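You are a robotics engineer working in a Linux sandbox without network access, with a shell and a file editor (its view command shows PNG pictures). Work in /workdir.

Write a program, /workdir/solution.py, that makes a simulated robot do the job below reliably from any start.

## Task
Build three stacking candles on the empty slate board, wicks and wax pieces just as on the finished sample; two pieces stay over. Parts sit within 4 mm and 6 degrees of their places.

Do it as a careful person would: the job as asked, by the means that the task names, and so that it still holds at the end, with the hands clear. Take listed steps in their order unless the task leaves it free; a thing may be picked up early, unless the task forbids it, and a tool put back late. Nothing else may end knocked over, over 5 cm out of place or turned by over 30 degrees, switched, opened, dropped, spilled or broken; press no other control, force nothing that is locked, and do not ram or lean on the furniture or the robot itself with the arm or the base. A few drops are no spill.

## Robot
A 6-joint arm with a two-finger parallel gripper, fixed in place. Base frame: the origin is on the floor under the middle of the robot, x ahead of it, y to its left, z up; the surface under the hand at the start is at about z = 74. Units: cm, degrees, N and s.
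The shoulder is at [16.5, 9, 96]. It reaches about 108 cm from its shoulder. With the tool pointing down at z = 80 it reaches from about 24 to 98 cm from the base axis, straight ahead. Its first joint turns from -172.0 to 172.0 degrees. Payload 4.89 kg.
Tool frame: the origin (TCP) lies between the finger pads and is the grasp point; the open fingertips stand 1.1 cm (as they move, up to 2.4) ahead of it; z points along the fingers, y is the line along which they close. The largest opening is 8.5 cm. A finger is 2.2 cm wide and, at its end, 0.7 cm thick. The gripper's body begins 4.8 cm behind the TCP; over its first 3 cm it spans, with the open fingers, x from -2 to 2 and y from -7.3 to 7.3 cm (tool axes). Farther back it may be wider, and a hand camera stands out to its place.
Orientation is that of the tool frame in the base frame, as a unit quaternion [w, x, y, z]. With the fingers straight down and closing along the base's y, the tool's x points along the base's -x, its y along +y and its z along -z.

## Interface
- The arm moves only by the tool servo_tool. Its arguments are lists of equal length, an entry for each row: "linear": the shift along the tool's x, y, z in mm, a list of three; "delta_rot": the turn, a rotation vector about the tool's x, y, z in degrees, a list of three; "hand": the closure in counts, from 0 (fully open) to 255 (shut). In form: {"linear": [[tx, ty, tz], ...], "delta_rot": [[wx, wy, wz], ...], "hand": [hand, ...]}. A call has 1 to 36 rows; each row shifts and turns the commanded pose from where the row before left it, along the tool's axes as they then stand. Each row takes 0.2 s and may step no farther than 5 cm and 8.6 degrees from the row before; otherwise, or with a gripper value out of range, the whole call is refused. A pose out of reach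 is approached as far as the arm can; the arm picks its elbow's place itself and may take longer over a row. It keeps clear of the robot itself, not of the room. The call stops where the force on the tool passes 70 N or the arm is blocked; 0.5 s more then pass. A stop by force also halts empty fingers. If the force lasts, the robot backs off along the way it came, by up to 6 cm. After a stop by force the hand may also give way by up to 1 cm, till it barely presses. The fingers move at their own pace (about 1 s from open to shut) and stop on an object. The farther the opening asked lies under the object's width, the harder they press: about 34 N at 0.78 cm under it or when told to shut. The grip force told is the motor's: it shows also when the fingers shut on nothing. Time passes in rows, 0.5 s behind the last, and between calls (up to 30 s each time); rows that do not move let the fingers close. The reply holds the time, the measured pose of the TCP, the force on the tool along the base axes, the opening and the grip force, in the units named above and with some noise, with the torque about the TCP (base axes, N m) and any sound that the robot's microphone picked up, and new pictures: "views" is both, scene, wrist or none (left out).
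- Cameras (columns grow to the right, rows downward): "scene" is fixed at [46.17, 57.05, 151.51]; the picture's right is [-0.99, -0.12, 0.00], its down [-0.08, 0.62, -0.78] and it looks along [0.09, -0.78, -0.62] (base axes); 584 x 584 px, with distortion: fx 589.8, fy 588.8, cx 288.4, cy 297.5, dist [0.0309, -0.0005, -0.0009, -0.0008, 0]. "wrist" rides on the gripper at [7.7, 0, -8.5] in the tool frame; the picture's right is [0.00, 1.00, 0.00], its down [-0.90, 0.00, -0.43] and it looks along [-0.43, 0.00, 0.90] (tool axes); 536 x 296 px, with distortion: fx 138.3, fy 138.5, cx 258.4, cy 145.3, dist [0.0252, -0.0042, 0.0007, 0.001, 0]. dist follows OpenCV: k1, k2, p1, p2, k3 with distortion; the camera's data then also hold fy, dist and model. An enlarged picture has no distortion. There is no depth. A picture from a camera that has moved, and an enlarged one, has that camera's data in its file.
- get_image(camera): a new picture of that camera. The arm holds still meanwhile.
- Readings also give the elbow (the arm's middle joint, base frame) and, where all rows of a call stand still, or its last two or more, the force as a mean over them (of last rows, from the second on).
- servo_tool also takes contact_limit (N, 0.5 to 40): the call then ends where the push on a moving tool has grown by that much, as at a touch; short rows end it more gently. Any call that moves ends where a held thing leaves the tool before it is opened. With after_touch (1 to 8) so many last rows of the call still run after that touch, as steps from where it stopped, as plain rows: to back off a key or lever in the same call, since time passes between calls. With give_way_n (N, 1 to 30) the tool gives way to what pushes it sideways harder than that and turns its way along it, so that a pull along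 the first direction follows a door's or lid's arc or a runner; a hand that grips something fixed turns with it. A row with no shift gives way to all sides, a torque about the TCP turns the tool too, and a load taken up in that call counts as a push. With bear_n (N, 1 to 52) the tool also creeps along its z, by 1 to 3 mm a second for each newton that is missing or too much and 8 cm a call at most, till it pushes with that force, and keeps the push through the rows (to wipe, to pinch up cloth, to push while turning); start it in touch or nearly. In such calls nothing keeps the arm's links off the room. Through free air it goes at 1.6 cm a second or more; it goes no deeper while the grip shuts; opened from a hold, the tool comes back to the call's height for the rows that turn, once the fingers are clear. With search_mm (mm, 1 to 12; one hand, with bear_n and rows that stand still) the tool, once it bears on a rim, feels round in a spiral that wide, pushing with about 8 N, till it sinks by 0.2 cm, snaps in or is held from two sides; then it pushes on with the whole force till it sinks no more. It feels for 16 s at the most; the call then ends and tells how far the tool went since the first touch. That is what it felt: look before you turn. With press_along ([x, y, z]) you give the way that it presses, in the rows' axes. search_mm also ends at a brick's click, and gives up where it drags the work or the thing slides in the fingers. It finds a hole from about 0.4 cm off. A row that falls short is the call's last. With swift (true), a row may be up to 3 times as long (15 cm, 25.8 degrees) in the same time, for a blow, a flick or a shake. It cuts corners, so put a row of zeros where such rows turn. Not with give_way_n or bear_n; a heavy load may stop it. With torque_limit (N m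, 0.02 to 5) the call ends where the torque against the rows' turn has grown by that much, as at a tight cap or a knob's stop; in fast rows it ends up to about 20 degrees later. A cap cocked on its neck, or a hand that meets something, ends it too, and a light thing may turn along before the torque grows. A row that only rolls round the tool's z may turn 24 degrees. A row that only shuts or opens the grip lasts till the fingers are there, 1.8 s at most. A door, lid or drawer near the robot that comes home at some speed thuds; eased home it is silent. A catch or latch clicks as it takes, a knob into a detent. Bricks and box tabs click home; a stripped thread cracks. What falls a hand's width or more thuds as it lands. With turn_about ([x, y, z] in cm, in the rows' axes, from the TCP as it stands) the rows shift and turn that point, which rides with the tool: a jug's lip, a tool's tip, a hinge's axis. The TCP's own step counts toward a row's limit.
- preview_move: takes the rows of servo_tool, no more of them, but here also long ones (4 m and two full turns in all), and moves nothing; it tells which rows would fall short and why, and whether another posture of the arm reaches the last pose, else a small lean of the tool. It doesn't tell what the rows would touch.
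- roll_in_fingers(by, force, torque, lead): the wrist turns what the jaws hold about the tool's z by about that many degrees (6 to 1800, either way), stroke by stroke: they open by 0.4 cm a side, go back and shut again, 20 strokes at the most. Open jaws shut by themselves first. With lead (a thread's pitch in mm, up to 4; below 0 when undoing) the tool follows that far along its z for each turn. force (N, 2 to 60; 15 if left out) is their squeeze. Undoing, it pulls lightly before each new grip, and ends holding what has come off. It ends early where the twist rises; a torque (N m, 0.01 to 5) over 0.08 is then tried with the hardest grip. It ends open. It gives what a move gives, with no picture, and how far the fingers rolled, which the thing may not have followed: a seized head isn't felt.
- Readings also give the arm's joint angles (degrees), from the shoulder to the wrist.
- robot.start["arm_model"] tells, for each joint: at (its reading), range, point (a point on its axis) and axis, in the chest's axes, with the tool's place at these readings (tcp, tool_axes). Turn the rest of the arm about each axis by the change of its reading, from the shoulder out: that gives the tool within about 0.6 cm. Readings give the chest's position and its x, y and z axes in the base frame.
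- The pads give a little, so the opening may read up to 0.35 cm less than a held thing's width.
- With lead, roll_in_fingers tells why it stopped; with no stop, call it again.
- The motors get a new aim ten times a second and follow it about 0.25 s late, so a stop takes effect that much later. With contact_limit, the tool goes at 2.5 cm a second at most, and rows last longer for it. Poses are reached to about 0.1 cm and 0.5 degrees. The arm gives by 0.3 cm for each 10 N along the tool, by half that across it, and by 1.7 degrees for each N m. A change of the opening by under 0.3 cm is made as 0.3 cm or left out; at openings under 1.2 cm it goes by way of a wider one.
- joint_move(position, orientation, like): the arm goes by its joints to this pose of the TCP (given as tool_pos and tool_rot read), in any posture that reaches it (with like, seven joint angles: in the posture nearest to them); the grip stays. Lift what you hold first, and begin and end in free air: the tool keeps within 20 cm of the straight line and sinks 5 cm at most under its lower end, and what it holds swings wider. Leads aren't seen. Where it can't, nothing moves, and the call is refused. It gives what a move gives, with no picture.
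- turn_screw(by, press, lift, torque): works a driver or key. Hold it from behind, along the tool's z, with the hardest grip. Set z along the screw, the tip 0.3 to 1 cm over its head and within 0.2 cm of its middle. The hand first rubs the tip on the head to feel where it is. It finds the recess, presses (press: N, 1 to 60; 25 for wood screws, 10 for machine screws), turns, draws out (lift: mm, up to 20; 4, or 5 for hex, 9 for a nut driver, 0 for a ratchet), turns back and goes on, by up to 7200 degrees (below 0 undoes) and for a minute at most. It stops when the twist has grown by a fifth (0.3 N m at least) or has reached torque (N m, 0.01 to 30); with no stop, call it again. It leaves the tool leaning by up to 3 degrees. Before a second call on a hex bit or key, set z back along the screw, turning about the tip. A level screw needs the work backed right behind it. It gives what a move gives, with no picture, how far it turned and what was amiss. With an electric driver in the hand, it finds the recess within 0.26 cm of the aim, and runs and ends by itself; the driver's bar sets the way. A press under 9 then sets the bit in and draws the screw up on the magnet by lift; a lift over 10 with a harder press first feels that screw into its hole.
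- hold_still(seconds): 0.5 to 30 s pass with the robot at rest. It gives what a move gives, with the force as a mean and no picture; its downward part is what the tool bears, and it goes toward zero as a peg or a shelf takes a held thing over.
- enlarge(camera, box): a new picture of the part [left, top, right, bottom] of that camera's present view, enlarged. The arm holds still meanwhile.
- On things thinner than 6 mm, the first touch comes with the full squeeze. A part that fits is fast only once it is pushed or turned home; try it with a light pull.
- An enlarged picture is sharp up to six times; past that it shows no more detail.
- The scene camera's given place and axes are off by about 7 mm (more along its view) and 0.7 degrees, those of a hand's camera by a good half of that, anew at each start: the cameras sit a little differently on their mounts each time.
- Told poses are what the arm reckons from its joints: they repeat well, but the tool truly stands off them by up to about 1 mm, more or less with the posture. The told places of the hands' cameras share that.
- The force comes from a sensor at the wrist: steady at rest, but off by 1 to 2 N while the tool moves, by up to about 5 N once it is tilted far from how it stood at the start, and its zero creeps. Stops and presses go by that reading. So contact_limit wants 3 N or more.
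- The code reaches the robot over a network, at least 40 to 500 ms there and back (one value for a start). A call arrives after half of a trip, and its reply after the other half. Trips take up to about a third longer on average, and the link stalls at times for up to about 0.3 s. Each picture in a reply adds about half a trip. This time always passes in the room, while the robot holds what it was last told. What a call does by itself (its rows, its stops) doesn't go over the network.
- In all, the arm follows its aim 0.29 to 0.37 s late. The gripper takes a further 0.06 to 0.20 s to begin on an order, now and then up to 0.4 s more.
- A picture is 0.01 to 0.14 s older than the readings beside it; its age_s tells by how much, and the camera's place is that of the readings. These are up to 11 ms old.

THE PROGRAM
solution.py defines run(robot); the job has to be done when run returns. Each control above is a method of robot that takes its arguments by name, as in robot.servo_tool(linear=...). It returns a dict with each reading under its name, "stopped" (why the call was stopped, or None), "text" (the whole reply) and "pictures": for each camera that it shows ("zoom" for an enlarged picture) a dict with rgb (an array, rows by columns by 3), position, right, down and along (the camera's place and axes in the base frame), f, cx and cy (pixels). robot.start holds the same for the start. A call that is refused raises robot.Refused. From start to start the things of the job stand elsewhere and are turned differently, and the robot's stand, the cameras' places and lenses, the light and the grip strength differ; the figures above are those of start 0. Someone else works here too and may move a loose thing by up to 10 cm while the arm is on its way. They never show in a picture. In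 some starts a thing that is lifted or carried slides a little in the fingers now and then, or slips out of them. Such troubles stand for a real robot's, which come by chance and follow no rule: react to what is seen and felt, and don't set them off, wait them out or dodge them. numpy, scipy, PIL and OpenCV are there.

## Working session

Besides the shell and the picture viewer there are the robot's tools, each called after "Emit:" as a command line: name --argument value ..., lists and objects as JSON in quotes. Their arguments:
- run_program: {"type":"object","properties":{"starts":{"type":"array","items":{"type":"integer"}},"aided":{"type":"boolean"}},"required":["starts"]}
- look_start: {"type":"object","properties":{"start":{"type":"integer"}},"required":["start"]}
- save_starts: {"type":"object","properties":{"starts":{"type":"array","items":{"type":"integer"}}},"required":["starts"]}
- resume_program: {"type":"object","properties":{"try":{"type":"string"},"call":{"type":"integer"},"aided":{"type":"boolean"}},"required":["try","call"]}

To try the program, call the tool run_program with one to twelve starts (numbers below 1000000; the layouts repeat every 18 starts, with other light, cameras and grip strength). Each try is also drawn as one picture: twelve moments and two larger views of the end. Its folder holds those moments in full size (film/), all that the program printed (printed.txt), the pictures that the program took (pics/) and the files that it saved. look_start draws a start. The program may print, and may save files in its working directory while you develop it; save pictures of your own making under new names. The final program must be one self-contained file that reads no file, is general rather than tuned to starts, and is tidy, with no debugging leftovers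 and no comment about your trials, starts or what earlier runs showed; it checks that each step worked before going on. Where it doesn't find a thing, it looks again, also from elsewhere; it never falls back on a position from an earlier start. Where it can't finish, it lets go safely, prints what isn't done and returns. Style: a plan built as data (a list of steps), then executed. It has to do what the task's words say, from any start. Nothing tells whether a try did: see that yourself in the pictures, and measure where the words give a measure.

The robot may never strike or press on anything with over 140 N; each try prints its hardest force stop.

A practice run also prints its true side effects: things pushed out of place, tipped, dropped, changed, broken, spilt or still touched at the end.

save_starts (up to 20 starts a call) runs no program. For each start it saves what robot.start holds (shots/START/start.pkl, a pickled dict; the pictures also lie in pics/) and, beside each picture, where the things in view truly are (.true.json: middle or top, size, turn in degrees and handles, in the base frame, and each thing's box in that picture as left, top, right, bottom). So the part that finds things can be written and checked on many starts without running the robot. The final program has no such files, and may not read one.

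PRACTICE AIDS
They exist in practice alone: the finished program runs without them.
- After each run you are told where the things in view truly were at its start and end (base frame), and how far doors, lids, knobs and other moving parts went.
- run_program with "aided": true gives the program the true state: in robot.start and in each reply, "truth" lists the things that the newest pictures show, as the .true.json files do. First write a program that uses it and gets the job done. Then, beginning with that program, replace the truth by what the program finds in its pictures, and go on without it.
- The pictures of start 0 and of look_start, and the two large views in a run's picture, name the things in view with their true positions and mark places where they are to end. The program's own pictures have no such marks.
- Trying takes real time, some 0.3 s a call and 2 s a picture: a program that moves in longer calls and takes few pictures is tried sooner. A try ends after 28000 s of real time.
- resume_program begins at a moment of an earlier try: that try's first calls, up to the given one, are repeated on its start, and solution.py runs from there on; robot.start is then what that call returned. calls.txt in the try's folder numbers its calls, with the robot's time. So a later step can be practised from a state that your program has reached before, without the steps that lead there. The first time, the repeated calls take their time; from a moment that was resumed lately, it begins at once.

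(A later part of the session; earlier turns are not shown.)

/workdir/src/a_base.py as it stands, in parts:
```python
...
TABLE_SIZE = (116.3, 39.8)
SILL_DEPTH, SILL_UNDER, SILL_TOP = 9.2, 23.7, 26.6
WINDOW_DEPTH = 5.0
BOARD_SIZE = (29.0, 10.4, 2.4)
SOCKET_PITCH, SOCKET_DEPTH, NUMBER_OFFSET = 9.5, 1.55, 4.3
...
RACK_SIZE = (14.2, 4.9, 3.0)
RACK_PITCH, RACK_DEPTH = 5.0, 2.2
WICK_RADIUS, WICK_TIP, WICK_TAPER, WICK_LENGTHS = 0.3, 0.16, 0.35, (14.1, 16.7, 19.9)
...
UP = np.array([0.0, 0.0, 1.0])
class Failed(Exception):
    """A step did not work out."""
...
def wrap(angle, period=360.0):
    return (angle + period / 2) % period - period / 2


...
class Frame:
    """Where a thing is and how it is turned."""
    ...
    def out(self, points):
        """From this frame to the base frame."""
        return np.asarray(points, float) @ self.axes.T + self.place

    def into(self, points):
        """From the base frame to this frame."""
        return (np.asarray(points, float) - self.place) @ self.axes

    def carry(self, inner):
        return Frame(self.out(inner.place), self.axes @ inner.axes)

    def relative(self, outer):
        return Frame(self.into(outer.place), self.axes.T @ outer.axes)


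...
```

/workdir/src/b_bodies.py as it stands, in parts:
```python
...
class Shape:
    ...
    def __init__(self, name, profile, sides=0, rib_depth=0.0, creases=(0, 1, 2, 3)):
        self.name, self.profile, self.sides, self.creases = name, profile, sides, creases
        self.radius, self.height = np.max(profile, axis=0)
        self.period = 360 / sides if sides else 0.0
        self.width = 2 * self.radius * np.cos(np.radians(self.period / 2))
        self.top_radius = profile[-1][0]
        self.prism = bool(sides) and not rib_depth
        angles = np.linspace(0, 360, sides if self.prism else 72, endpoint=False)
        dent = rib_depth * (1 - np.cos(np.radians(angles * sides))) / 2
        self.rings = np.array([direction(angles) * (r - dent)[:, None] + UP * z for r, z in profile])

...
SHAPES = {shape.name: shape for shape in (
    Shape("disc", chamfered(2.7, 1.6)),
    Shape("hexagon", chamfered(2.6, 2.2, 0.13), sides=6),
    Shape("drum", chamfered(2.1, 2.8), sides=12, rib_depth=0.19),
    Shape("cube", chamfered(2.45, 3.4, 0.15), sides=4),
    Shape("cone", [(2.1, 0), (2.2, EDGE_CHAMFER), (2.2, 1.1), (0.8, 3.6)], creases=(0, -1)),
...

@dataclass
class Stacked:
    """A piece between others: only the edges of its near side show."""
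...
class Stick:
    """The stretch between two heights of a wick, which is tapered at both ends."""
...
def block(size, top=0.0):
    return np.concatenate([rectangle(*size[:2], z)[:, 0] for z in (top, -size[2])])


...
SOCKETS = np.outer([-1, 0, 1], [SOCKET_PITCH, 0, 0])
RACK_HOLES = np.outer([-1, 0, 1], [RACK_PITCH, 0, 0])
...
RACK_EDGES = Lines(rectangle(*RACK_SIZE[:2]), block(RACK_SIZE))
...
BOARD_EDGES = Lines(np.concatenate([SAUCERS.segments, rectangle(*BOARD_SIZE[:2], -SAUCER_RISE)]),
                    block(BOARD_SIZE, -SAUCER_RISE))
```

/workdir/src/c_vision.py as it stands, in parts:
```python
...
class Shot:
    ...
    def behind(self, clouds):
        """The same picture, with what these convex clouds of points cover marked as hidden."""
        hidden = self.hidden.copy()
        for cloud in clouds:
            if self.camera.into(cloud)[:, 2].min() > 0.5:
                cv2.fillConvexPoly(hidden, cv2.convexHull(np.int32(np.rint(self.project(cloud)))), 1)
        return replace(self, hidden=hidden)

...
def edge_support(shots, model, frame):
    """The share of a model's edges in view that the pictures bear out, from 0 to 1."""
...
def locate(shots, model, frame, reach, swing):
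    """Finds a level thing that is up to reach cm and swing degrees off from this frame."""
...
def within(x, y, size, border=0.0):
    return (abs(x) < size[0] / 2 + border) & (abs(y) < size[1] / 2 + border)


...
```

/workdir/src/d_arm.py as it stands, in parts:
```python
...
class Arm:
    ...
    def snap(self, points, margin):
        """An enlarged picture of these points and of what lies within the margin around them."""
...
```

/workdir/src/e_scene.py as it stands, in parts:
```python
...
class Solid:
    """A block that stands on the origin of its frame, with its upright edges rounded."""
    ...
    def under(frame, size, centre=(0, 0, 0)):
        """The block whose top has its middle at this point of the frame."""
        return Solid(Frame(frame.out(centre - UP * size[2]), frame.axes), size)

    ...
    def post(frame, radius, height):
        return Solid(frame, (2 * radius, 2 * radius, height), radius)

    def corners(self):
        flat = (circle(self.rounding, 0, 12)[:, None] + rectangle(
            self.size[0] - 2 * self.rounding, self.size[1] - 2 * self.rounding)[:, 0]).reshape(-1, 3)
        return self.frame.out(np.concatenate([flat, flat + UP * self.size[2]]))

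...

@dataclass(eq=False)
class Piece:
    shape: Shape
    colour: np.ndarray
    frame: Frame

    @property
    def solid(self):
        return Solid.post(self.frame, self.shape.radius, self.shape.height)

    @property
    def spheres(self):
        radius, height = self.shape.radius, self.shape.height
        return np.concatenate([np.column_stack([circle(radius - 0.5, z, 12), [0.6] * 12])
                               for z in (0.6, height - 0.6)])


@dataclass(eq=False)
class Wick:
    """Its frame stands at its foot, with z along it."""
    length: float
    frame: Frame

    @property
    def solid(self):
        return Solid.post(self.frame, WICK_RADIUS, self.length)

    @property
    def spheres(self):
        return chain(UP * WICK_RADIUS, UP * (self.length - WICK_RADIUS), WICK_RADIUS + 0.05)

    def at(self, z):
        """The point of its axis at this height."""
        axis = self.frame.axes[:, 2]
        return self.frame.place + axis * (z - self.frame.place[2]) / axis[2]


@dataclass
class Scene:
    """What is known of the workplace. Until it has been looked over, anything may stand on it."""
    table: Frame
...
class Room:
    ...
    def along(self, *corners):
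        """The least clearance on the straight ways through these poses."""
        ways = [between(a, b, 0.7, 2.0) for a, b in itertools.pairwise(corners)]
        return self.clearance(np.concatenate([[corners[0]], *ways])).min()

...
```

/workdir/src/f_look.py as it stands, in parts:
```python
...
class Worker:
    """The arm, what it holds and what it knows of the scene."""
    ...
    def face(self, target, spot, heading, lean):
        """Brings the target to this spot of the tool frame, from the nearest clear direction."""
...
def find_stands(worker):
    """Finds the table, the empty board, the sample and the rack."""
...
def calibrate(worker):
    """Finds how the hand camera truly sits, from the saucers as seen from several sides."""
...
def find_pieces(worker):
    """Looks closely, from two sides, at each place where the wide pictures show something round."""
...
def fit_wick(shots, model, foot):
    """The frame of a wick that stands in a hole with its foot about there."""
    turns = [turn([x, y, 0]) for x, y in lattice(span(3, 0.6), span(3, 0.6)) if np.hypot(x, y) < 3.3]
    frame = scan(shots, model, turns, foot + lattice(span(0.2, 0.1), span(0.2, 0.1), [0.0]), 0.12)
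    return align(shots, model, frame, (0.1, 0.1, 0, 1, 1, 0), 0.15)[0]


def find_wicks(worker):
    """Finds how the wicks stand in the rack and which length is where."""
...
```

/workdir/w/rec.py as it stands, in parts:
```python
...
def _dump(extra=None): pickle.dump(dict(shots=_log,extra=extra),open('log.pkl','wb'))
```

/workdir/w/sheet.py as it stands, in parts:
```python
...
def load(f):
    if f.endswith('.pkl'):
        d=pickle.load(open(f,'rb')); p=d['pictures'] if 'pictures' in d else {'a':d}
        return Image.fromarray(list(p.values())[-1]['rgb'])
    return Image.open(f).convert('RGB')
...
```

```bash
cd /workdir && cat src/f_look.py; for f in w/load.py w/rec.py w/d1.py w/build.sh; do echo "#### $f"; cat $f; done; ls runs | tail -30
```

```text
# ------------------------------------------------------------------------------------- looking

class Worker:
    """The arm, what it holds and what it knows of the scene."""

    def __init__(self, robot):
        self.arm = Arm(robot)
        shots = [Shot.of(robot.start["pictures"][camera]) for camera in ("scene", "wrist")]
        self.scene = Scene(spot_table(shots)[1])
        self.held, self.hold = None, None

    @property
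    def to_wall(self):
        """The heading that faces the wall."""
        return wrap(self.scene.table.yaw + 90)

    def room(self, opening=None, without=()):
        room = Room(self.scene.solids([*without, self.held]), self.arm.shoulder,
                    self.arm.opening if opening is None else opening)
        return replace(room, load=carried(self.hold, self.held.spheres)) if self.held else room

    def travel(self, goal):
        self.arm.move(*self.room().route(self.arm.pose, goal, -direction(self.to_wall)))

    def face(self, target, spot, heading, lean):
        """Brings the target to this spot of the tool frame, from the nearest clear direction."""
        changes = lattice(span(60, 15), np.arange(0, 41, 10), [0, 3, 7, 12])
        changes = changes[np.argsort(np.linalg.norm(changes * [1, 1.2, 3], axis=1), kind="stable")]
        poses = np.array([putting(spot + UP * back, target, heading + swing, min(lean + more, 45))
                          for swing, more, back in changes])
        room = self.room()
        for batch in np.array_split(poses, 10):
            for pose in batch[room.clearance(batch) > 1.8][:1]:
                return self.travel(pose)
        raise Failed("there is no clear place to look from")


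def stations(worker):
    """Takes the hand along the table, high above it. Yields how far along it is at each halt."""
    side = -1 if worker.scene.table.into(worker.arm.tool.place)[0] > 0 else 1
    for along in side * span(44, 22):
        target = worker.scene.table.out([along, 0.5, 0])
        worker.face(target, np.array([1.5, 0, 31]), worker.to_wall, 0)
        yield along


def overview(worker):
    """Wide pictures of the whole table."""
    if worker.arm.opening < FULL_OPENING - 0.5:
        worker.arm.grip(FULL_OPENING)
    depth = TABLE_SIZE[1] / 2
    return [worker.arm.snap(worker.scene.table.out([[along, -depth, 3], [along, depth, 3]]), 4.5)
            for along in stations(worker)]


def table_view(shots, table, height):
    return TopView.of(shots, Frame(table.place + UP * height, table.axes), TABLE_SIZE, 0.5)


def find_rack(shots, scene):
    boards = [Solid.under(frame, BOARD_SIZE).corners() for frame in (scene.board, scene.sample)]
    view = table_view([shot.behind(boards) for shot in shots], scene.table, RACK_SIZE[2])
    return locate(shots, RACK_EDGES, spot_rack(view)[1], 3.0, 6)


def find_stands(worker):
    """Finds the table, the empty board, the sample and the rack."""
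    scene, shots = worker.scene, overview(worker)
    view = table_view(shots, scene.table, BOARD_SIZE[2])
    board = spot_board(view)[1]
    sample = spot_board(view, apart_from=board)[1]
    board, mount = align(shots, BOARD_EDGES, board, (1, 1, 0, 0, 0, 3), 1, mount_spread=MOUNT_SPREAD)
    shots = [shot.corrected(mount) for shot in shots]
    if edge_support(shots, BOARD_EDGES, board) < 0.5:
        raise Failed("the empty board is not in view")
    scene.table = align(shots, TABLE_EDGES, scene.table, (3, 3, 0, 0, 0, 2), 4)[0]
    scene.board = numbered(shots, board)
    scene.sample = numbered(shots, locate(shots, BOARD_EDGES, sample, 1.5, 3))
    scene.rack = find_rack(shots, scene)
    scene.things = [Wick(max(WICK_LENGTHS), scene.rack.carry(Frame(hole - UP * RACK_DEPTH)))
                    for hole in RACK_HOLES]
    worker.arm.mount = worker.arm.mount + mount


def calibrate(worker):
    """Finds how the hand camera truly sits, from the saucers as seen from several sides."""
    scene, shots = worker.scene, []
    for swing, lean, spot in ((65, 15, (-1, 0, 14)), (35, 30, (3.5, 0, 12)), (0, 35, (4.5, 0, 11.5)),
                              (0, 0, (-3, 0, 12)), (0, -15, (-6.5, 0, 13)), (-35, 30, (7, 0, 19)),
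                              (-65, 10, (1, 0, 22))):
        worker.face(scene.board.place, np.array(spot, float), worker.to_wall + swing, lean)
        shots.append(worker.arm.snap(scene.board.out(SOCKETS), SAUCER_RADIUS + 1))
    board, mount = align(shots, SAUCERS, scene.board, (0.5, 0.5, 0.1, 0, 0, 1), 0.6,
                         mount_spread=MOUNT_SPREAD)
    if edge_support([shot.corrected(mount) for shot in shots], SAUCERS, board) < 0.6:
        raise Failed("the pictures of the saucers do not agree")
    scene.board, worker.arm.mount = board, worker.arm.mount + mount


def identify(shots, place):
    """The piece that these pictures show near that place, if any."""
    frames = {shape: locate(shots, shape, Frame(place), 2.0, shape.period / 2)
              for shape in SHAPES.values()}
    supports = {shape: edge_support(shots, shape, frame) for shape, frame in frames.items()}
    *_, second, shape = sorted(supports, key=supports.get)
    if supports[shape] < max(0.42, 1.2 * supports[second]):
        return None
    return Piece(shape, colour_of(shots, shape, frames[shape]), frames[shape])


def find_pieces(worker):
    """Looks closely, from two sides, at each place where the wide pictures show something round."""
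    scene = worker.scene
    stands = [solid.corners() for solid in scene.stands()]
    places = spot_pieces([shot.behind(stands) for shot in overview(worker)], scene.table)
    shots = [[] for _ in places]
    for along in stations(worker):
        for place, views in zip(places, shots):
            if abs(np.clip(scene.table.into(place)[0], -43, 43) - along) < 22.1:
                views.append(worker.arm.snap(place + UP * 2, 4.5).behind(stands))
    for place, views in zip(places, shots):
        piece = identify(views, place)
        if piece and all(thing.solid.distance(piece.frame.place) > 1 for thing in scene.things):
            scene.things.append(piece)
    return places


def fit_wick(shots, model, foot):
    """The frame of a wick that stands in a hole with its foot about there."""
    turns = [turn([x, y, 0]) for x, y in lattice(span(3, 0.6), span(3, 0.6)) if np.hypot(x, y) < 3.3]
    frame = scan(shots, model, turns, foot + lattice(span(0.2, 0.1), span(0.2, 0.1), [0.0]), 0.12)
    return align(shots, model, frame, (0.1, 0.1, 0, 1, 1, 0), 0.15)[0]


def find_wicks(worker):
    """Finds how the wicks stand in the rack and which length is where."""
    scene, views = worker.scene, []
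    feet = scene.rack.out(RACK_HOLES - UP * RACK_DEPTH)
    for swing in (-40, 40):
        worker.face(scene.rack.place + UP * 8, np.array([0.0, 0, 16]), worker.to_wall + swing, 25)
        views.append([worker.arm.snap(scene.rack.out(block(RACK_SIZE)), 1.5),
                      *[worker.arm.snap([foot + UP * 2, foot + UP * 20], 1.0) for foot in feet]])
    return views


def read_stack(shot, socket):
    """For each length of wick, the stack of shapes that explains the picture best, and how well.

    A piece should show its edges and be of one colour, which differs from the one below.
    """
    heights = np.arange(0, max(WICK_LENGTHS) - WICK_SURPLUS + 0.1, HEIGHT_STEP)
    places = socket + np.outer(heights, UP)
    edges = {shape: edge_scores([shot], Stacked(shape), [
        turn(UP * yaw) for yaw in span(shape.period / 2, 5)], places, 0.3).max(axis=0)
        for shape in SHAPES.values()}
    front = direction(angle_of(shot.camera.place - socket) + span(24, 6)) * 2.0 + UP * HEIGHT_STEP / 2
    hues = hue_of(np.median(read_at(shot.rgb, shot.project(places[:, None] + front)), axis=1))
    stacks = {0: (0.0, [], None)}
    for level, shape in itertools.product(range(len(heights)), SHAPES.values()):
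        top = level + round(shape.height / HEIGHT_STEP)
        if level in stacks and top < len(heights):
            merit, shapes, below = stacks[level]
            hue = np.median(hues[level:top], axis=0)
            merit += shape.height * (edges[shape][level] - 0.3)
            merit -= HEIGHT_STEP * np.minimum(np.linalg.norm(hues[level:top] - hue, axis=1), 0.6).sum()
            merit += 0 if below is None else 2 * min(np.linalg.norm(hue - below) - 0.3, 0)
            if top not in stacks or merit > stacks[top][0]:
                stacks[top] = (merit, [*shapes, shape], hue)
    return {length: stacks[round((length - WICK_SURPLUS) / HEIGHT_STEP)][:2]
            for length in WICK_LENGTHS}
#### w/load.py
import glob,pickle,json,sys,time
import numpy as np
np.set_printoptions(precision=2,suppress=True,linewidth=200)
for _f in sorted(glob.glob('/workdir/src/[a-y]_*.py')):
    exec(compile(open(_f).read(),_f,'exec'),globals())
def truth(s):
    return {t['name']:t for t in json.load(open(f'/workdir/shots/{s}/pics/000_scene.true.json'))['things']}
def start(s): return pickle.load(open(f'/workdir/shots/{s}/start.pkl','rb'))
class _R: pass
def rawshot(f,s=10):
    d=pickle.load(open(f,'rb')); r=_R(); r.start=start(s); A=Arm(r); A.reading=d['arm']
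    s=Shot.of(d['pictures']['zoom']); s.camera.place=A.tool.place+s.camera.axes@A.lens.axes.T@A.lens.place
    return s.behind_spheres(carried(A.tool,finger_spheres(A.opening)))
def draw(shot,items=(),scale=1,text=''):
    im=shot.rgb.copy(); im[shot.hidden>0]+=[0,25,25]; im=cv2.resize(im.clip(0,255).astype('u1'),None,fx=scale,fy=scale,interpolation=cv2.INTER_CUBIC)
    for m,f in items:
        pts,_=visible_edges(shot,m,f,150); px=shot.project(f.out(pts))
        for q,ok in zip(px,shot.shows(px)):
            if ok: cv2.circle(im,tuple(int(v) for v in np.rint(((q+.5)*scale-.5)*16)),12,(0,255,255),-1,cv2.LINE_AA,4)
    cv2.putText(im,text,(5,16),0,.5,(255,255,255),3); cv2.putText(im,text,(5,16),0,.5,(0,0,0),1)
    return im
def sheet(ims,cols=3,f='/workdir/w/a.png'):
    h=max(i.shape[0] for i in ims); w=max(i.shape[1] for i in ims); o=np.zeros((h*((len(ims)+cols-1)//cols),w*cols,3),'u1')
    for k,i in enumerate(ims): o[k//cols*h:k//cols*h+i.shape[0],k%cols*w:k%cols*w+i.shape[1]]=i
    cv2.imwrite(f,o[...,::-1])
def topim(v,pts=(),scale=3):
    im=np.clip(150*np.exp(v.colour)*v.known[...,None],0,255).astype('u1').transpose(1,0,2)[::-1]; im=cv2.resize(im,None,fx=scale,fy=scale,interpolation=cv2.INTER_NEAREST)
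    for p in pts:
        q=v.frame.into(p); cv2.circle(im,(int(im.shape[1]/2+q[0]/v.cell*scale),int(im.shape[0]/2-q[1]/v.cell*scale)),3,(0,0,0),-1)
    return im
def log(d):
    d=glob.glob(f'/workdir/runs/{d}*')[0] if not d.startswith('/') else d
    L=pickle.load(open(d+'/log.pkl','rb'))
    for e in L['shots']:
        _r=cv2.GaussianBlur(e['rgb'].astype(np.float32),(0,0),.7); e['shot']=Shot(_r,tones_of(_r),Frame(*e['cam']),e['focal'],e['centre'],np.unpackbits(e['hidden'])[:e['rgb'].shape[0]*e['rgb'].shape[1]].reshape(e['rgb'].shape[:2]))
    L['start']=int(d.split('start')[-1]); L['dir']=d
    return L
def scene_of(L):
    X={k:Frame(*v) for k,v in L['extra'].items() if k in('table','board','sample','rack')}; return Scene(X['table'],X['board'],X['sample'],X['rack'])
def tagged(L,t): return [e['shot'] for e in L['shots'] if e['tag']==t]
#### w/rec.py
import pickle, os, time, traceback
np.set_printoptions(precision=2,suppress=True,linewidth=200)
_snap=Arm.snap; _log=[]; TAG=['']
def _rec(self,target,radius):
    import sys
    r=self.robot
    class P:
        def enlarge(s,**k):
            s.r=r.enlarge(**k); return s.r
    p=P(); self.robot=p
    try: shot=_snap(self,target,radius)
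    finally: self.robot=r
    f=sys._getframe(1); names=[]
    while f and len(names)<5:
        if f.f_code.co_name[0]!='<': names.append(f.f_code.co_name)
        f=f.f_back
    _log.append(dict(tag=TAG[0],by=names,rgb=p.r['pictures']['zoom']['rgb'],cam=(shot.camera.place,shot.camera.axes),focal=shot.focal,centre=shot.centre,hidden=np.packbits(shot.hidden,axis=None),mount=self.mount.copy(),tool=(self.tool.place,self.tool.axes),opening=self.opening,target=np.array(target),radius=radius,truth=p.r.get('truth'),clock=self.reading['clock']))
    return shot
Arm.snap=_rec
def _dump(extra=None): pickle.dump(dict(shots=_log,extra=extra),open('log.pkl','wb'))
#### w/d1.py
def run(robot):
    t=time.time(); w=Worker(robot); t0=w.scene.table; sc=w.scene; P=None
    try:
        TAG[0]='stands'; find_stands(w)
        TAG[0]='cal'; calibrate(w); print(w.arm.mount, sc.board.place, sc.board.yaw)
        TAG[0]='rack'; find_wicks(w)
        TAG[0]='pieces'; P=find_pieces(w); print(len(P),len(sc.things)-3)
        h=w.to_wall+wrap(sc.sample.yaw+90-w.to_wall,180)
        for sw in (-14,14):
            TAG[0]='sample'
            w.face(sc.sample.place+UP*7,np.array([1.,0,16]),h+sw,38)
            w.arm.snap(sc.sample.out(block(BOARD_SIZE)),1)
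            for foot in sc.sample.out(SOCKETS): w.arm.snap([foot,foot+UP*15],3.5)
        TAG[0]='ribs'
        for k,z in ((0,5.0),(1,7.2),(2,0)):
            p=sc.sample.out(SOCKETS[k])+UP*(z+1.4)
            w.face(p,np.array([0.,0,9]),h,20); w.arm.snap(p,3)
    except Failed: traceback.print_exc()
    _dump({k:(f.place,f.axes) for k,f in dict(t0=t0,table=sc.table,board=sc.board,sample=sc.sample,rack=sc.rack).items() if f}|dict(P=P,things=[(x.shape.name,x.colour,x.frame.place,x.frame.yaw) for x in sc.things[3:]])); print(time.time()-t)
#### w/build.sh
#!/bin/bash
cd /workdir; python - "$@" <<'P'
import glob,sys
parts=[open(f).read().strip('\n') for f in sorted(glob.glob('src/[a-z]_*.py'))+sys.argv[1:]]
open('solution.py','w').write('\n\n\n'.join(parts)+'\n')
P
python -m py_compile solution.py; wc -l solution.py
002_start5
003_start17
004_start17
005_start10
006_start10
007_start10
009_start0
009_start1
009_start2
009_start3
009_start4
009_start5
010_start16
010_start3
011_start0
011_start11
011_start13
011_start1835
011_start4
011_start8
```

View /workdir/start0/pics/000_scene.png

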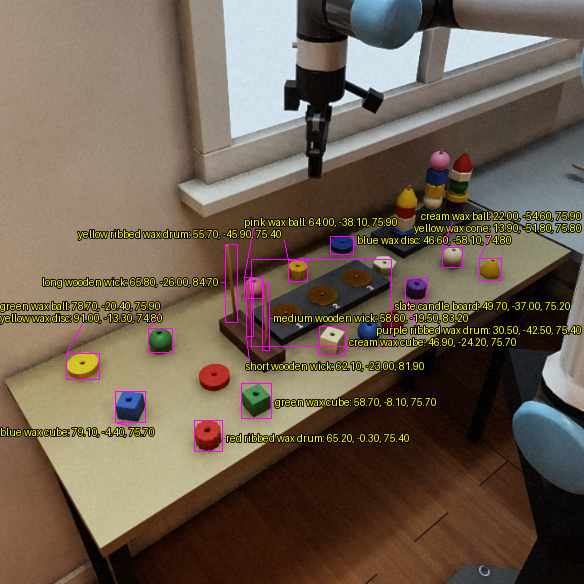

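```bash
cd /workdir && ls w; ls runs/006_start10 | head -50; cat runs/006_start10/printed.txt | cut -c1-400 | head -60; python - <<'P'
import json
d=json.load(open('shots/0/pics/000_scene.true.json'))
for t in d['things']: print(t)
P
```

```text
a.png
b.png
build.sh
cal.py
cams.py
d1.py
dims.py
dims2.py
e1.py
e2.py
e3.py
e4.py
geo.py
ident.py
lib0.py
lib1.py
load.py
rec.py
sheet.py
sheet0.png
sheet1.png
sheet2.png
t.py
views10.pkl
cal0.pkl
cal1.pkl
cal2.pkl
cal3.pkl
cal4.pkl
cal5.pkl
cal6.pkl
calls.txt
crea_at.pkl
crea_done.pkl
crea_grip.pkl
crea_lift.pkl
crea_on.pkl
crea_over.pkl
crea_pre.pkl
crea_sc.pkl
crea_seat.pkl
film
film.png
pics
pink_at.pkl
pink_done.pkl
pink_grip.pkl
pink_lift.pkl
pink_on.pkl
pink_over.pkl
pink_pre.pkl
pink_sc.pkl
pink_seat.pkl
printed.txt
rack0.pkl
rack1.pkl
solution.py
tip0.pkl
tip1.pkl
w_at.pkl
w_free.pkl
w_grip.pkl
w_in.pkl
w_lift.pkl
w_over.pkl
w_pre.pkl
move [ 21.53 -43.74 110.15] err [-0.02  0.    0.  ] [ 0.11 -0.04 -0.08] F [0.9, 0.1, -0.6] w 8.53 2.5 ['mean force']
move [ 59.13 -47.05 106.4 ] err [-0.06 -0.06 -0.14] [ 0.11 -0.04 -0.08] F [0.5, 0.3, -0.8] w 8.53 5.8 ['mean force']
move [ 59.13 -47.05  88.4 ] err [-0.07 -0.01 -0.06] [ 0.11 -0.04 -0.08] F [0.7, 0.2, -0.6] w 8.53 8.0 ['mean force']
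move [ 59.13 -47.05  88.4 ] err [-0.1   0.03 -0.03] [-0.26  0.08 -0.07] F [0.3, -0.1, -0.9] w 8.53 10.5 ['mean force']
move [ 59.13 -47.05  96.4 ] err [-0.1   0.   -0.06] [ 0.03 -0.02 -0.17] F [-0.1, 0.7, -1.2] w 8.53 13.2 ['mean force']
move [ 59.13 -47.05  98.4 ] err [-0.06 -0.05 -0.09] [-0.02  0.03  0.04] F [0.0, 0.6, -0.4] w 8.53 15.9 ['mean force']
move [ 59.13 -47.05  88.4 ] err [-0.08 -0.03 -0.1 ] [-0.06 -0.24  0.11] F [0.3, -0.5, -0.7] w 8.53 20.4 ['mean force']
move [ 59.13 -47.05  90.4 ] err [-0.01 -0.01 -0.05] [ 0.12  0.   -0.13] F [0.4, 0.0, -0.7] w 8.53 23.1 ['mean force']
move [ 59.13 -47.05  90.4 ] err [-0.02  0.02 -0.05] [-0.04  0.2  -0.05] F [0.2, 0.0, -0.2] w 8.53 26.6 ['mean force']
move [ 52.69 -40.77  90.4 ] err [-0.04 -0.01 -0.12] [-0.21  0.18  0.08] F [0.4, -0.4, -0.9] w 8.53 29.7 ['mean force']
move [ 62.02 -28.8   91.2 ] err [-0.06  0.06 -0.05] [-0.21  0.18  0.08] F [0.2, 0.0, -1.2] w 8.53 31.7 ['mean force']
move [ 69.   -21.64  91.2 ] err [-0.06  0.03 -0.06] [-0.07  0.24  0.04] F [0.2, 0.1, -1.4] w 8.53 33.9 ['mean force']
grip 2.5 2.52 0.1 [0.2, 0.5, -1.1] 36.0
move [ 70.67 -30.25  85.14] err [-0.04 -0.05 -0.02] [-0.07  0.12  0.19] F [0.2, 0.4, -1.4] w 2.52 37.8 ['mean force']
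move [ 73.53 -33.04  81.14] err [-0.13  0.03 -0.06] [-0.21  0.18  0.08] F [0.5, 0.2, -1.2] w 2.52 41.5 ['mean force']
grip 0 0.6 21.2 [0.3, 0.1, -1.3] 43.5
move [ 73.53 -33.04  85.64] err [-0.07 -0.02 -0.  ] [-0.21  0.18  0.08] F [0.5, -0.3, -1.3] w 0.6 46.0 ['mean force']
move [ 69.23 -28.85  87.14] err [-0.05  0.02  0.01] [-0.21  0.18  0.08] F [0.4, -0.1, -1.3] w 0.6 47.9 ['mean force']
move [ 50.49 -51.9   85.74] err [-0.13 -0.01 -0.1 ] [-0.07  0.24  0.04] F [0.6, 0.3, -1.4] w 0.6 50.7 ['mean force']
move [ 54.07 -55.39  83.34] err [-0.12  0.02 -0.07] [-0.21  0.18  0.08] F [0.2, 0.2, -1.2] w 0.6 52.3 ['mean force']
STOP stopped in row 5: the force on the tool changed by as much as was asked; the commanded pose now lies on the row's line, as far along as the tool got
move [ 54.07 -55.39  80.74] err [-0.02 -0.04  1.86] [-0.04 -0.04  0.07] F [0.6, -0.9, 0.0] w 0.6 54.4 ['stopped in row 5']
clock: 54.4
tool_pos: [54.05, -55.43, 82.6]
tool_rot: [0.279, 0.36, 0.883, -0.113]
ft_force: [0.6, -0.9, 0.0]
ft_torque: [0.02, -0.07, 0.04]
width: 0.6
grasp_force: 21.5
joint angles: [-63.3, 39.4, 0.0, 105.3, 178.3, 79.1, -15.6]
elbow: [18.8, -23.8, 128.8]
joints allow a turn about the tool's z of: [190.0, -160.0]
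chest position: [0.0, -0.01, 96.0]
chest axes: [[1.0, 0.0, 0.0], [0.0, 1.0, 0.0], [0.0, 0.0, 1.0]]
stopped in row 5: the force on the tool changed by as much as was asked; the commanded pose now lies on the row's line, as far along as the tool got
move [ 54.05 -55.43  82.65] err [-0.01  0.02 -0.01] [-0.06  0.14  0.02] F [1.3, -0.3, -0.9] w 0.6 56.1 ['mean force']
grip 2.5 2.48 0.0 [-0.2, 0.3, -1.3] 57.3
move [ 51.19 -52.64  85.65] err [-0.1   0.1  -0.02] [-0.06  0.14  0.02] F [0.2, 0.4, -1.2] w 2.48 58.9 ['mean force']
[{'name': 'short wooden wick', 'centre': [77.6, -37.2, 81.9], 'size': [0.6, 0.6, 14.1], 'yaw': -135.0, 'tilt': 2, 'foot_top_z': [74.8, 88.9]}, {'name': 'long wooden wick', 'centre': [81.1, -40.2, 84.7], 'size': [0.6, 0.6, 19.9], 'yaw': -135.0, 'tilt': 2, 'foot_top_z': [74.8, 94.7]}, {'name': 'medium wooden wick', 'centre': [54.8, -56.2, 83.3], 'size': [0.6, 0.6, 16.7], 'yaw': -136.0, 'tilt': 2, 'f
grip 8.5 8.53 0.0 [0.5, 0.0, -1.1] 61.2
move [ 50.42 -57.42  94.4 ] err [-0.07  0.06  0.06] [-0.06  0.14  0.02] F [0.4, 0.4, -1.3] w 8.53 63.0 ['mean force']
move [ 56.01 -51.69  94.4 ] err [-0.04  0.04  0.06] [-0.06  0.14  0.02] F [0.3, -0.3, -1.4] w 8.53 64.9 ['mean force']
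{'name': 'medium wooden wick', 'centre': [54.8, -56.2, 83.3], 'size': [0.6, 0.6, 16.7], 'yaw': -136.0, 'tilt': 2, 'foot_top_z': [74.9, 91.6]}
move [ 47.42 -43.31  94.4 ] err [-0.05  0.07  0.02] [0. 0. 0.] F [0.2, -0.7, -0.9] w 8.53 67.4 ['mean force']
move [ 59.35 -24.2   90.9 ] err [-0.12  0.09  0.07] [0.   0.06 0.06] F [-0.3, -0.5, -0.7] w 8.53 69.8 ['mean force']
grip 6.4 6.45 0.1 [-0.1, -0.3, -1.3] 71.2
move [ 61.02 -25.83  83.85] err [-0.05  0.13  0.06] [0.   0.06 0.06] F [-0.6, -0.4, -0.7] w 6.45 72.8 ['mean force']
move [ 61.02 -25.83  76.85] err [-0.02  0.13  0.11] [0.   0.06 0.06] F [0.2, 0.1, -0.9] w 6.45 77.1 ['mean force']
grip 3.8000000000000003 3.85 0.1 [0.2, -0.5, -0.9] 78.8
move [ 61.02 -25.83  84.85] err [-0.07  0.08  0.08] [0.   0.06 0.06] F [-0.1, 0.0, -2.0] w 3.85 80.7 ['mean force']
move [ 45.93 -47.66  97.69] err [-0.12  0.11  0.08] [0.   0.06 0.06] F [0.2, 0.2, -1.3] w 3.85 83.8 ['mean force']
move [ 54.51 -56.04  97.69] err [-0.03  0.11  0.1 ] [0.   0.06 0.06] F [0.7, 0.5, -1.3] w 3.85 85.6 ['mean force']
move [ 54.51 -56.04  91.69] err [0.01 0.08 0.02] [0.   0.06 0.06] F [0.4, 0.2, -0.3] w 3.85 91.1 ['mean force']
move [ 54.17 -55.48  78.95] err [-0.09  0.08  0.08] [0.   0.06 0.06] F [0.1, 0.3, -0.8] w 3.85 97.7 ['mean force']
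move [ 54.17 -55.48  79.  ] err [-0.09  0.07  0.04] [0.   0.06 0.06] F [0.3, 0.5, -1.2] w 3.85 99.7 ['mean force']
grip 5.6000000000000005 5.65 0.0 [0.7, 0.5, -1.5] 101.1
move [ 50.59 -51.99  82.  ] err [-0.01  0.06  0.1 ] [-0.04 -0.04  0.07] F [0.3, 0.2, -1.0] w 5.65 102.8 ['mean force']
move [ 47.01 -48.5   92.  ] err [0.03 0.01 0.11] [-0.04 -0.04  0.07] F [0.2, 0.4, -1.5] w 5.65 104.9 ['mean force']
{'name': 'medium wooden wick', 'centre': [54.8, -56.2, 83.3], 'size': [0.6, 0.6, 16.7], 'yaw': -136.0, 'tilt': 2, 'foot_top_z': [74.9, 91.6]}
move [ 38.42 -40.12  92.  ] err [ 0.01 -0.    0.18] [0.   0.06 0.06] F [0.4, -0.3, -1.8] w 5.65 107.2 ['mean force']
{'name': 'slate candle board', 'centre': [49.7, -37.0, 75.2], 'size': [29.0, 10.4, 2.4], 'yaw': -135.0, 'tilt': 0, 'foot_top_z': [74.0, 76.4], 'box': [251, 259, 391, 346]}
{'name': 'short wooden wick', 'centre': [62.1, -23.0, 81.9], 'size': [0.6, 0.6, 14.1], 'yaw': -135.0, 'tilt': 2, 'foot_top_z': [74.8, 88.9], 'box': [246, 281, 253, 336]}
{'name': 'blue wax disc', 'centre': [46.6, -58.1, 74.8], 'size': [5.4, 5.4, 1.6], 'yaw': 48.0, 'tilt': 0, 'foot_top_z': [74.0, 75.6], 'box': [330, 236, 353, 254]}
{'name': 'cream wax cube', 'centre': [46.9, -24.2, 75.7], 'size': [4.9, 4.9, 3.4], 'yaw': -67.0, 'tilt': 0, 'foot_top_z': [74.0, 77.4], 'box': [319, 326, 345, 355]}
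{'name': 'red ribbed wax drum', 'centre': [65.2, -0.3, 75.4], 'size': [4.2, 4.2, 2.8], 'yaw': -90.0, 'tilt': 0, 'foot_top_z': [74.0, 76.8], 'box': [194, 420, 222, 451]}
{'name': 'yellow wax cone', 'centre': [13.9, -51.8, 75.8], 'size': [4.4, 4.4, 3.6], 'yaw': -16.0, 'tilt': 0, 'foot_top_z': [74.0, 77.6], 'box': [479, 258, 501, 280]}
{'name': 'long wooden wick', 'centre': [65.8, -26.0, 84.7], 'size': [0.6, 0.6, 19.9], 'yaw': -135.0, 'tilt': 2, 'foot_top_z': [74.8, 94.7], 'box': [225, 244, 237, 322]}
{'name': 'green wax cube', 'centre': [58.7, -8.1, 75.7], 'size': [4.9, 4.9, 3.4], 'yaw': 177.0, 'tilt': 0, 'foot_top_z': [74.0, 77.4], 'box': [241, 383, 271, 418]}
{'name': 'cream wax ball', 'centre': [22.0, -54.6, 75.9], 'size': [4.4, 4.4, 3.8], 'yaw': -156.0, 'tilt': 0, 'foot_top_z': [74.0, 77.8], 'box': [442, 247, 462, 267]}
{'name': 'yellow ribbed wax drum', 'centre': [55.7, -45.9, 75.4], 'size': [4.2, 4.2, 2.8], 'yaw': 55.0, 'tilt': 0, 'foot_top_z': [74.0, 76.8], 'box': [288, 260, 307, 281]}
{'name': 'blue wax cube', 'centre': [79.1, -4.4, 75.7], 'size': [4.9, 4.9, 3.4], 'yaw': -138.0, 'tilt': 0, 'foot_top_z': [74.0, 77.4], 'box': [115, 391, 145, 422]}
{'name': 'pink wax ball', 'centre': [64.0, -38.1, 75.9], 'size': [4.4, 4.4, 3.8], 'yaw': 101.0, 'tilt': 0, 'foot_top_z': [74.0, 77.8], 'box': [244, 277, 263, 298]}
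{'name': 'medium wooden wick', 'centre': [58.6, -19.5, 83.2], 'size': [0.6, 0.6, 16.7], 'yaw': -135.0, 'tilt': 2, 'foot_top_z': [74.8, 91.5], 'box': [262, 283, 269, 350]}
{'name': 'purple ribbed wax drum', 'centre': [30.5, -42.5, 75.4], 'size': [4.2, 4.2, 2.8], 'yaw': 4.0, 'tilt': 0, 'foot_top_z': [74.0, 76.8], 'box': [405, 278, 427, 300]}
{'name': 'yellow wax disc', 'centre': [91.0, -13.3, 74.8], 'size': [5.4, 5.4, 1.6], 'yaw': -7.0, 'tilt': 0, 'foot_top_z': [74.0, 75.6], 'box': [66, 353, 99, 379]}
{'name': 'green wax ball', 'centre': [78.7, -20.4, 75.9], 'size': [4.4, 4.4, 3.8], 'yaw': 77.0, 'tilt': 0, 'foot_top_z': [74.0, 77.8], 'box': [148, 328, 172, 352]}
```

```bash
cd /workdir && python - <<'P'
import re
def sub(f,a,b,n=1):
    s=open(f).read(); assert a in s,(f,a); open(f,'w').write(s.replace(a,b,n))
sub('src/b_bodies.py',"        self.top_radius = profile[-1][0]\n","        self.top_radius = profile[-1][0]\n        self.waist = np.mean([z for r, z in profile if r == self.radius])\n")
s=open('src/e_scene.py').read()
a=s.index("@dataclass\nclass Scene:"); b=s.index("@dataclass\nclass Room:")
s=s[:a]+'''@dataclass(eq=False)
class Layer:
    """A piece as the sample shows it: where it sits on the board, and the piece once it is there."""
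    shape: Shape
    colour: np.ndarray
    seat: Frame
    piece: Piece = None


@dataclass(eq=False)
class Candle:
    number: int
    wick: Wick
    layers: list

    @property
    def socket(self):
        return SOCKETS[self.number - 1]

    @property
    def pieces(self):
        return [layer.piece for layer in self.layers if layer.piece]


@dataclass
class Scene:
    """What is known of the workplace. Until it has been looked over, anything may stand on it."""
    table: Frame
    board: Frame = None
    sample: Frame = None
    rack: Frame = None
    wicks: list = field(default_factory=list)
    loose: list = field(default_factory=list)
    candles: list = field(default_factory=list)

    @property
    def things(self):
        return [*self.wicks, *self.loose, *[p for candle in self.candles for p in candle.pieces]]

    def room(self):
        length, depth = TABLE_SIZE
        return [Solid.under(self.table, (400, depth, 80)),
                Solid.under(self.table, (400, 40, 200), (0, depth / 2 + 20, 120)),
                Solid.under(self.table, (400, 2 * WINDOW_DEPTH, 90), (0, depth / 2, SILL_TOP + 90)),
                Solid.under(self.table, (400, 2 * SILL_DEPTH, SILL_TOP - SILL_UNDER),
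                            (0, depth / 2, SILL_TOP)),
                Solid.under(self.table, (80, 120, 15), (length / 2 + 46, 0, 15))]

    def sample_candles(self):
        return [Solid.post(self.sample.carry(Frame(socket)), SHAPES["disc"].radius,
                           max(WICK_LENGTHS) - SOCKET_DEPTH) for socket in SOCKETS]

    def stands(self):
        return [Solid.under(self.board, BOARD_SIZE), Solid.under(self.rack, RACK_SIZE),
                Solid.under(self.sample, BOARD_SIZE), *self.sample_candles()]

    def solids(self, without=()):
        if not self.wicks:
            return [*self.room(), Solid(self.table, (*TABLE_SIZE, max(WICK_LENGTHS) + 2))]
        return [*self.room(), *self.stands(), *[t.solid for t in self.things if t not in without]]

    def move_stand(self, name, frame):
        """Notes where a board or the rack now is. What stands on it has gone along."""
        old = getattr(self, name)
        for thing in self.things:
            if within(*old.into(thing.frame.place)[:2], RACK_SIZE if name == "rack" else BOARD_SIZE):
                thing.frame = frame.carry(old.relative(thing.frame))
        setattr(self, name, frame)


'''+s[b:]
open('src/e_scene.py','w').write(s)
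sub('src/e_scene.py',"    def corners(self):","""    @property
    def top(self):
        return self.corners()[:, 2].max()

    def corners(self):""")
sub('src/f_look.py',"    scene.things = [Wick(max(WICK_LENGTHS), scene.rack.carry(Frame(hole - UP * RACK_DEPTH)))\n                    for hole in RACK_HOLES]","    scene.wicks = [Wick(max(WICK_LENGTHS), scene.rack.carry(Frame(hole - UP * RACK_DEPTH)))\n                   for hole in RACK_HOLES]")
sub('src/f_look.py',"            scene.things.append(piece)\n    return places","            scene.loose.append(piece)")
s=open('src/f_look.py').read()
a=s.index("def find_wicks"); b=s.index("def read_stack")
s=s[:a]+'''def find_wicks(worker):
    """Finds how the wicks stand in the rack and which length is where."""
    scene, longest = worker.scene, max(WICK_LENGTHS)
    racks, views = [], [[] for _ in scene.wicks]
    for swing in (-40, 40):
        worker.face(scene.rack.place + UP * 8, np.array([0.0, 0, 16]), worker.to_wall + swing, 25)
        racks.append(worker.arm.snap(scene.rack.out(block(RACK_SIZE)), 1.5))
        for wick, shots in zip(scene.wicks, views):
            shots.append(worker.arm.snap(wick.frame.place + np.outer([2, longest], UP), 1.0))
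    scene.move_stand("rack", locate(racks, RACK_EDGES, scene.rack, 1.5, 4))
    wicks = []
    for wick, shots in zip(scene.wicks, views):
        frame = fit_wick(shots, Stick(longest, 2.5, min(WICK_LENGTHS) - 0.6), wick.frame.place)
        wicks.append(Wick(max((length for length in WICK_LENGTHS if edge_support(
            shots, Stick(length, length - 2.2, length), frame) > 0.42), default=0), frame))
    if sorted(wick.length for wick in wicks) != list(WICK_LENGTHS):
        raise Failed("the rack does not show three different wicks")
    scene.wicks = wicks


'''+s[b:]+'''

def view_sample(worker):
    """Finds just where the sample stands, and gives a level picture of each of its candles."""
    scene, front, shots = worker.scene, worker.facing(worker.scene.sample), []
    for swing in (-14, 14):
        worker.face(scene.sample.place + UP * 7, np.array([1.0, 0, 16]), front + swing, 38)
        shots.append(worker.arm.snap(scene.sample.out(block(BOARD_SIZE)), 1.0)
                     .behind(solid.corners() for solid in scene.sample_candles()))
    scene.sample = locate(shots, BOARD_EDGES, scene.sample, 1.0, 3)
    for socket in scene.sample.out(SOCKETS):
        worker.face(socket + UP * 9, np.array([-7.7, 0, 9.9]), front, 45)
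        yield worker.arm.snap([socket, socket + UP * 15], 3.5)
'''
s=s.replace('''    def room(self, opening=None''','''    def facing(self, board):
        """The heading that faces a board's long side squarely."""
        return self.to_wall + wrap(board.yaw + 90 - self.to_wall, 180)

    def room(self, opening=None''')
open('src/f_look.py','w').write(s)
P
cat > w/d1.py <<'P'
def run(robot):
    t=time.time(); w=Worker(robot); t0=w.scene.table; sc=w.scene; P=None
    try:
        TAG[0]='stands'; find_stands(w)
        TAG[0]='cal'; calibrate(w)
        TAG[0]='rack'; find_wicks(w)
        TAG[0]='pieces'; find_pieces(w); print(len(sc.loose),[x.length for x in sc.wicks])
        TAG[0]='sample'; list(view_sample(w))
        TAG[0]='ribs'; h=w.facing(sc.sample)
        for k,z in ((0,5.0),(1,7.2),(2,0)):
            p=sc.sample.out(SOCKETS[k])+UP*(z+1.4)
            for sw in (-22,22):
                w.face(p,np.array([0.,0,10]),h+sw,25); w.arm.snap(p,3)
    except Failed: traceback.print_exc()
    _dump({k:(f.place,f.axes) for k,f in dict(t0=t0,table=sc.table,board=sc.board,sample=sc.sample,rack=sc.rack).items() if f}|dict(shoulder=w.arm.shoulder,wicks=[(x.length,x.frame.place,x.frame.axes) for x in sc.wicks],things=[(x.shape.name,x.colour,x.frame.place,x.frame.yaw) for x in sc.loose]))
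P
w/build.sh w/rec.py w/d1.py; df -h /workdir | tail -1; du -sh runs
```

```text
1217 solution.py
/dev/vda        252G  2.0G   80G   3% /
525M	runs
```

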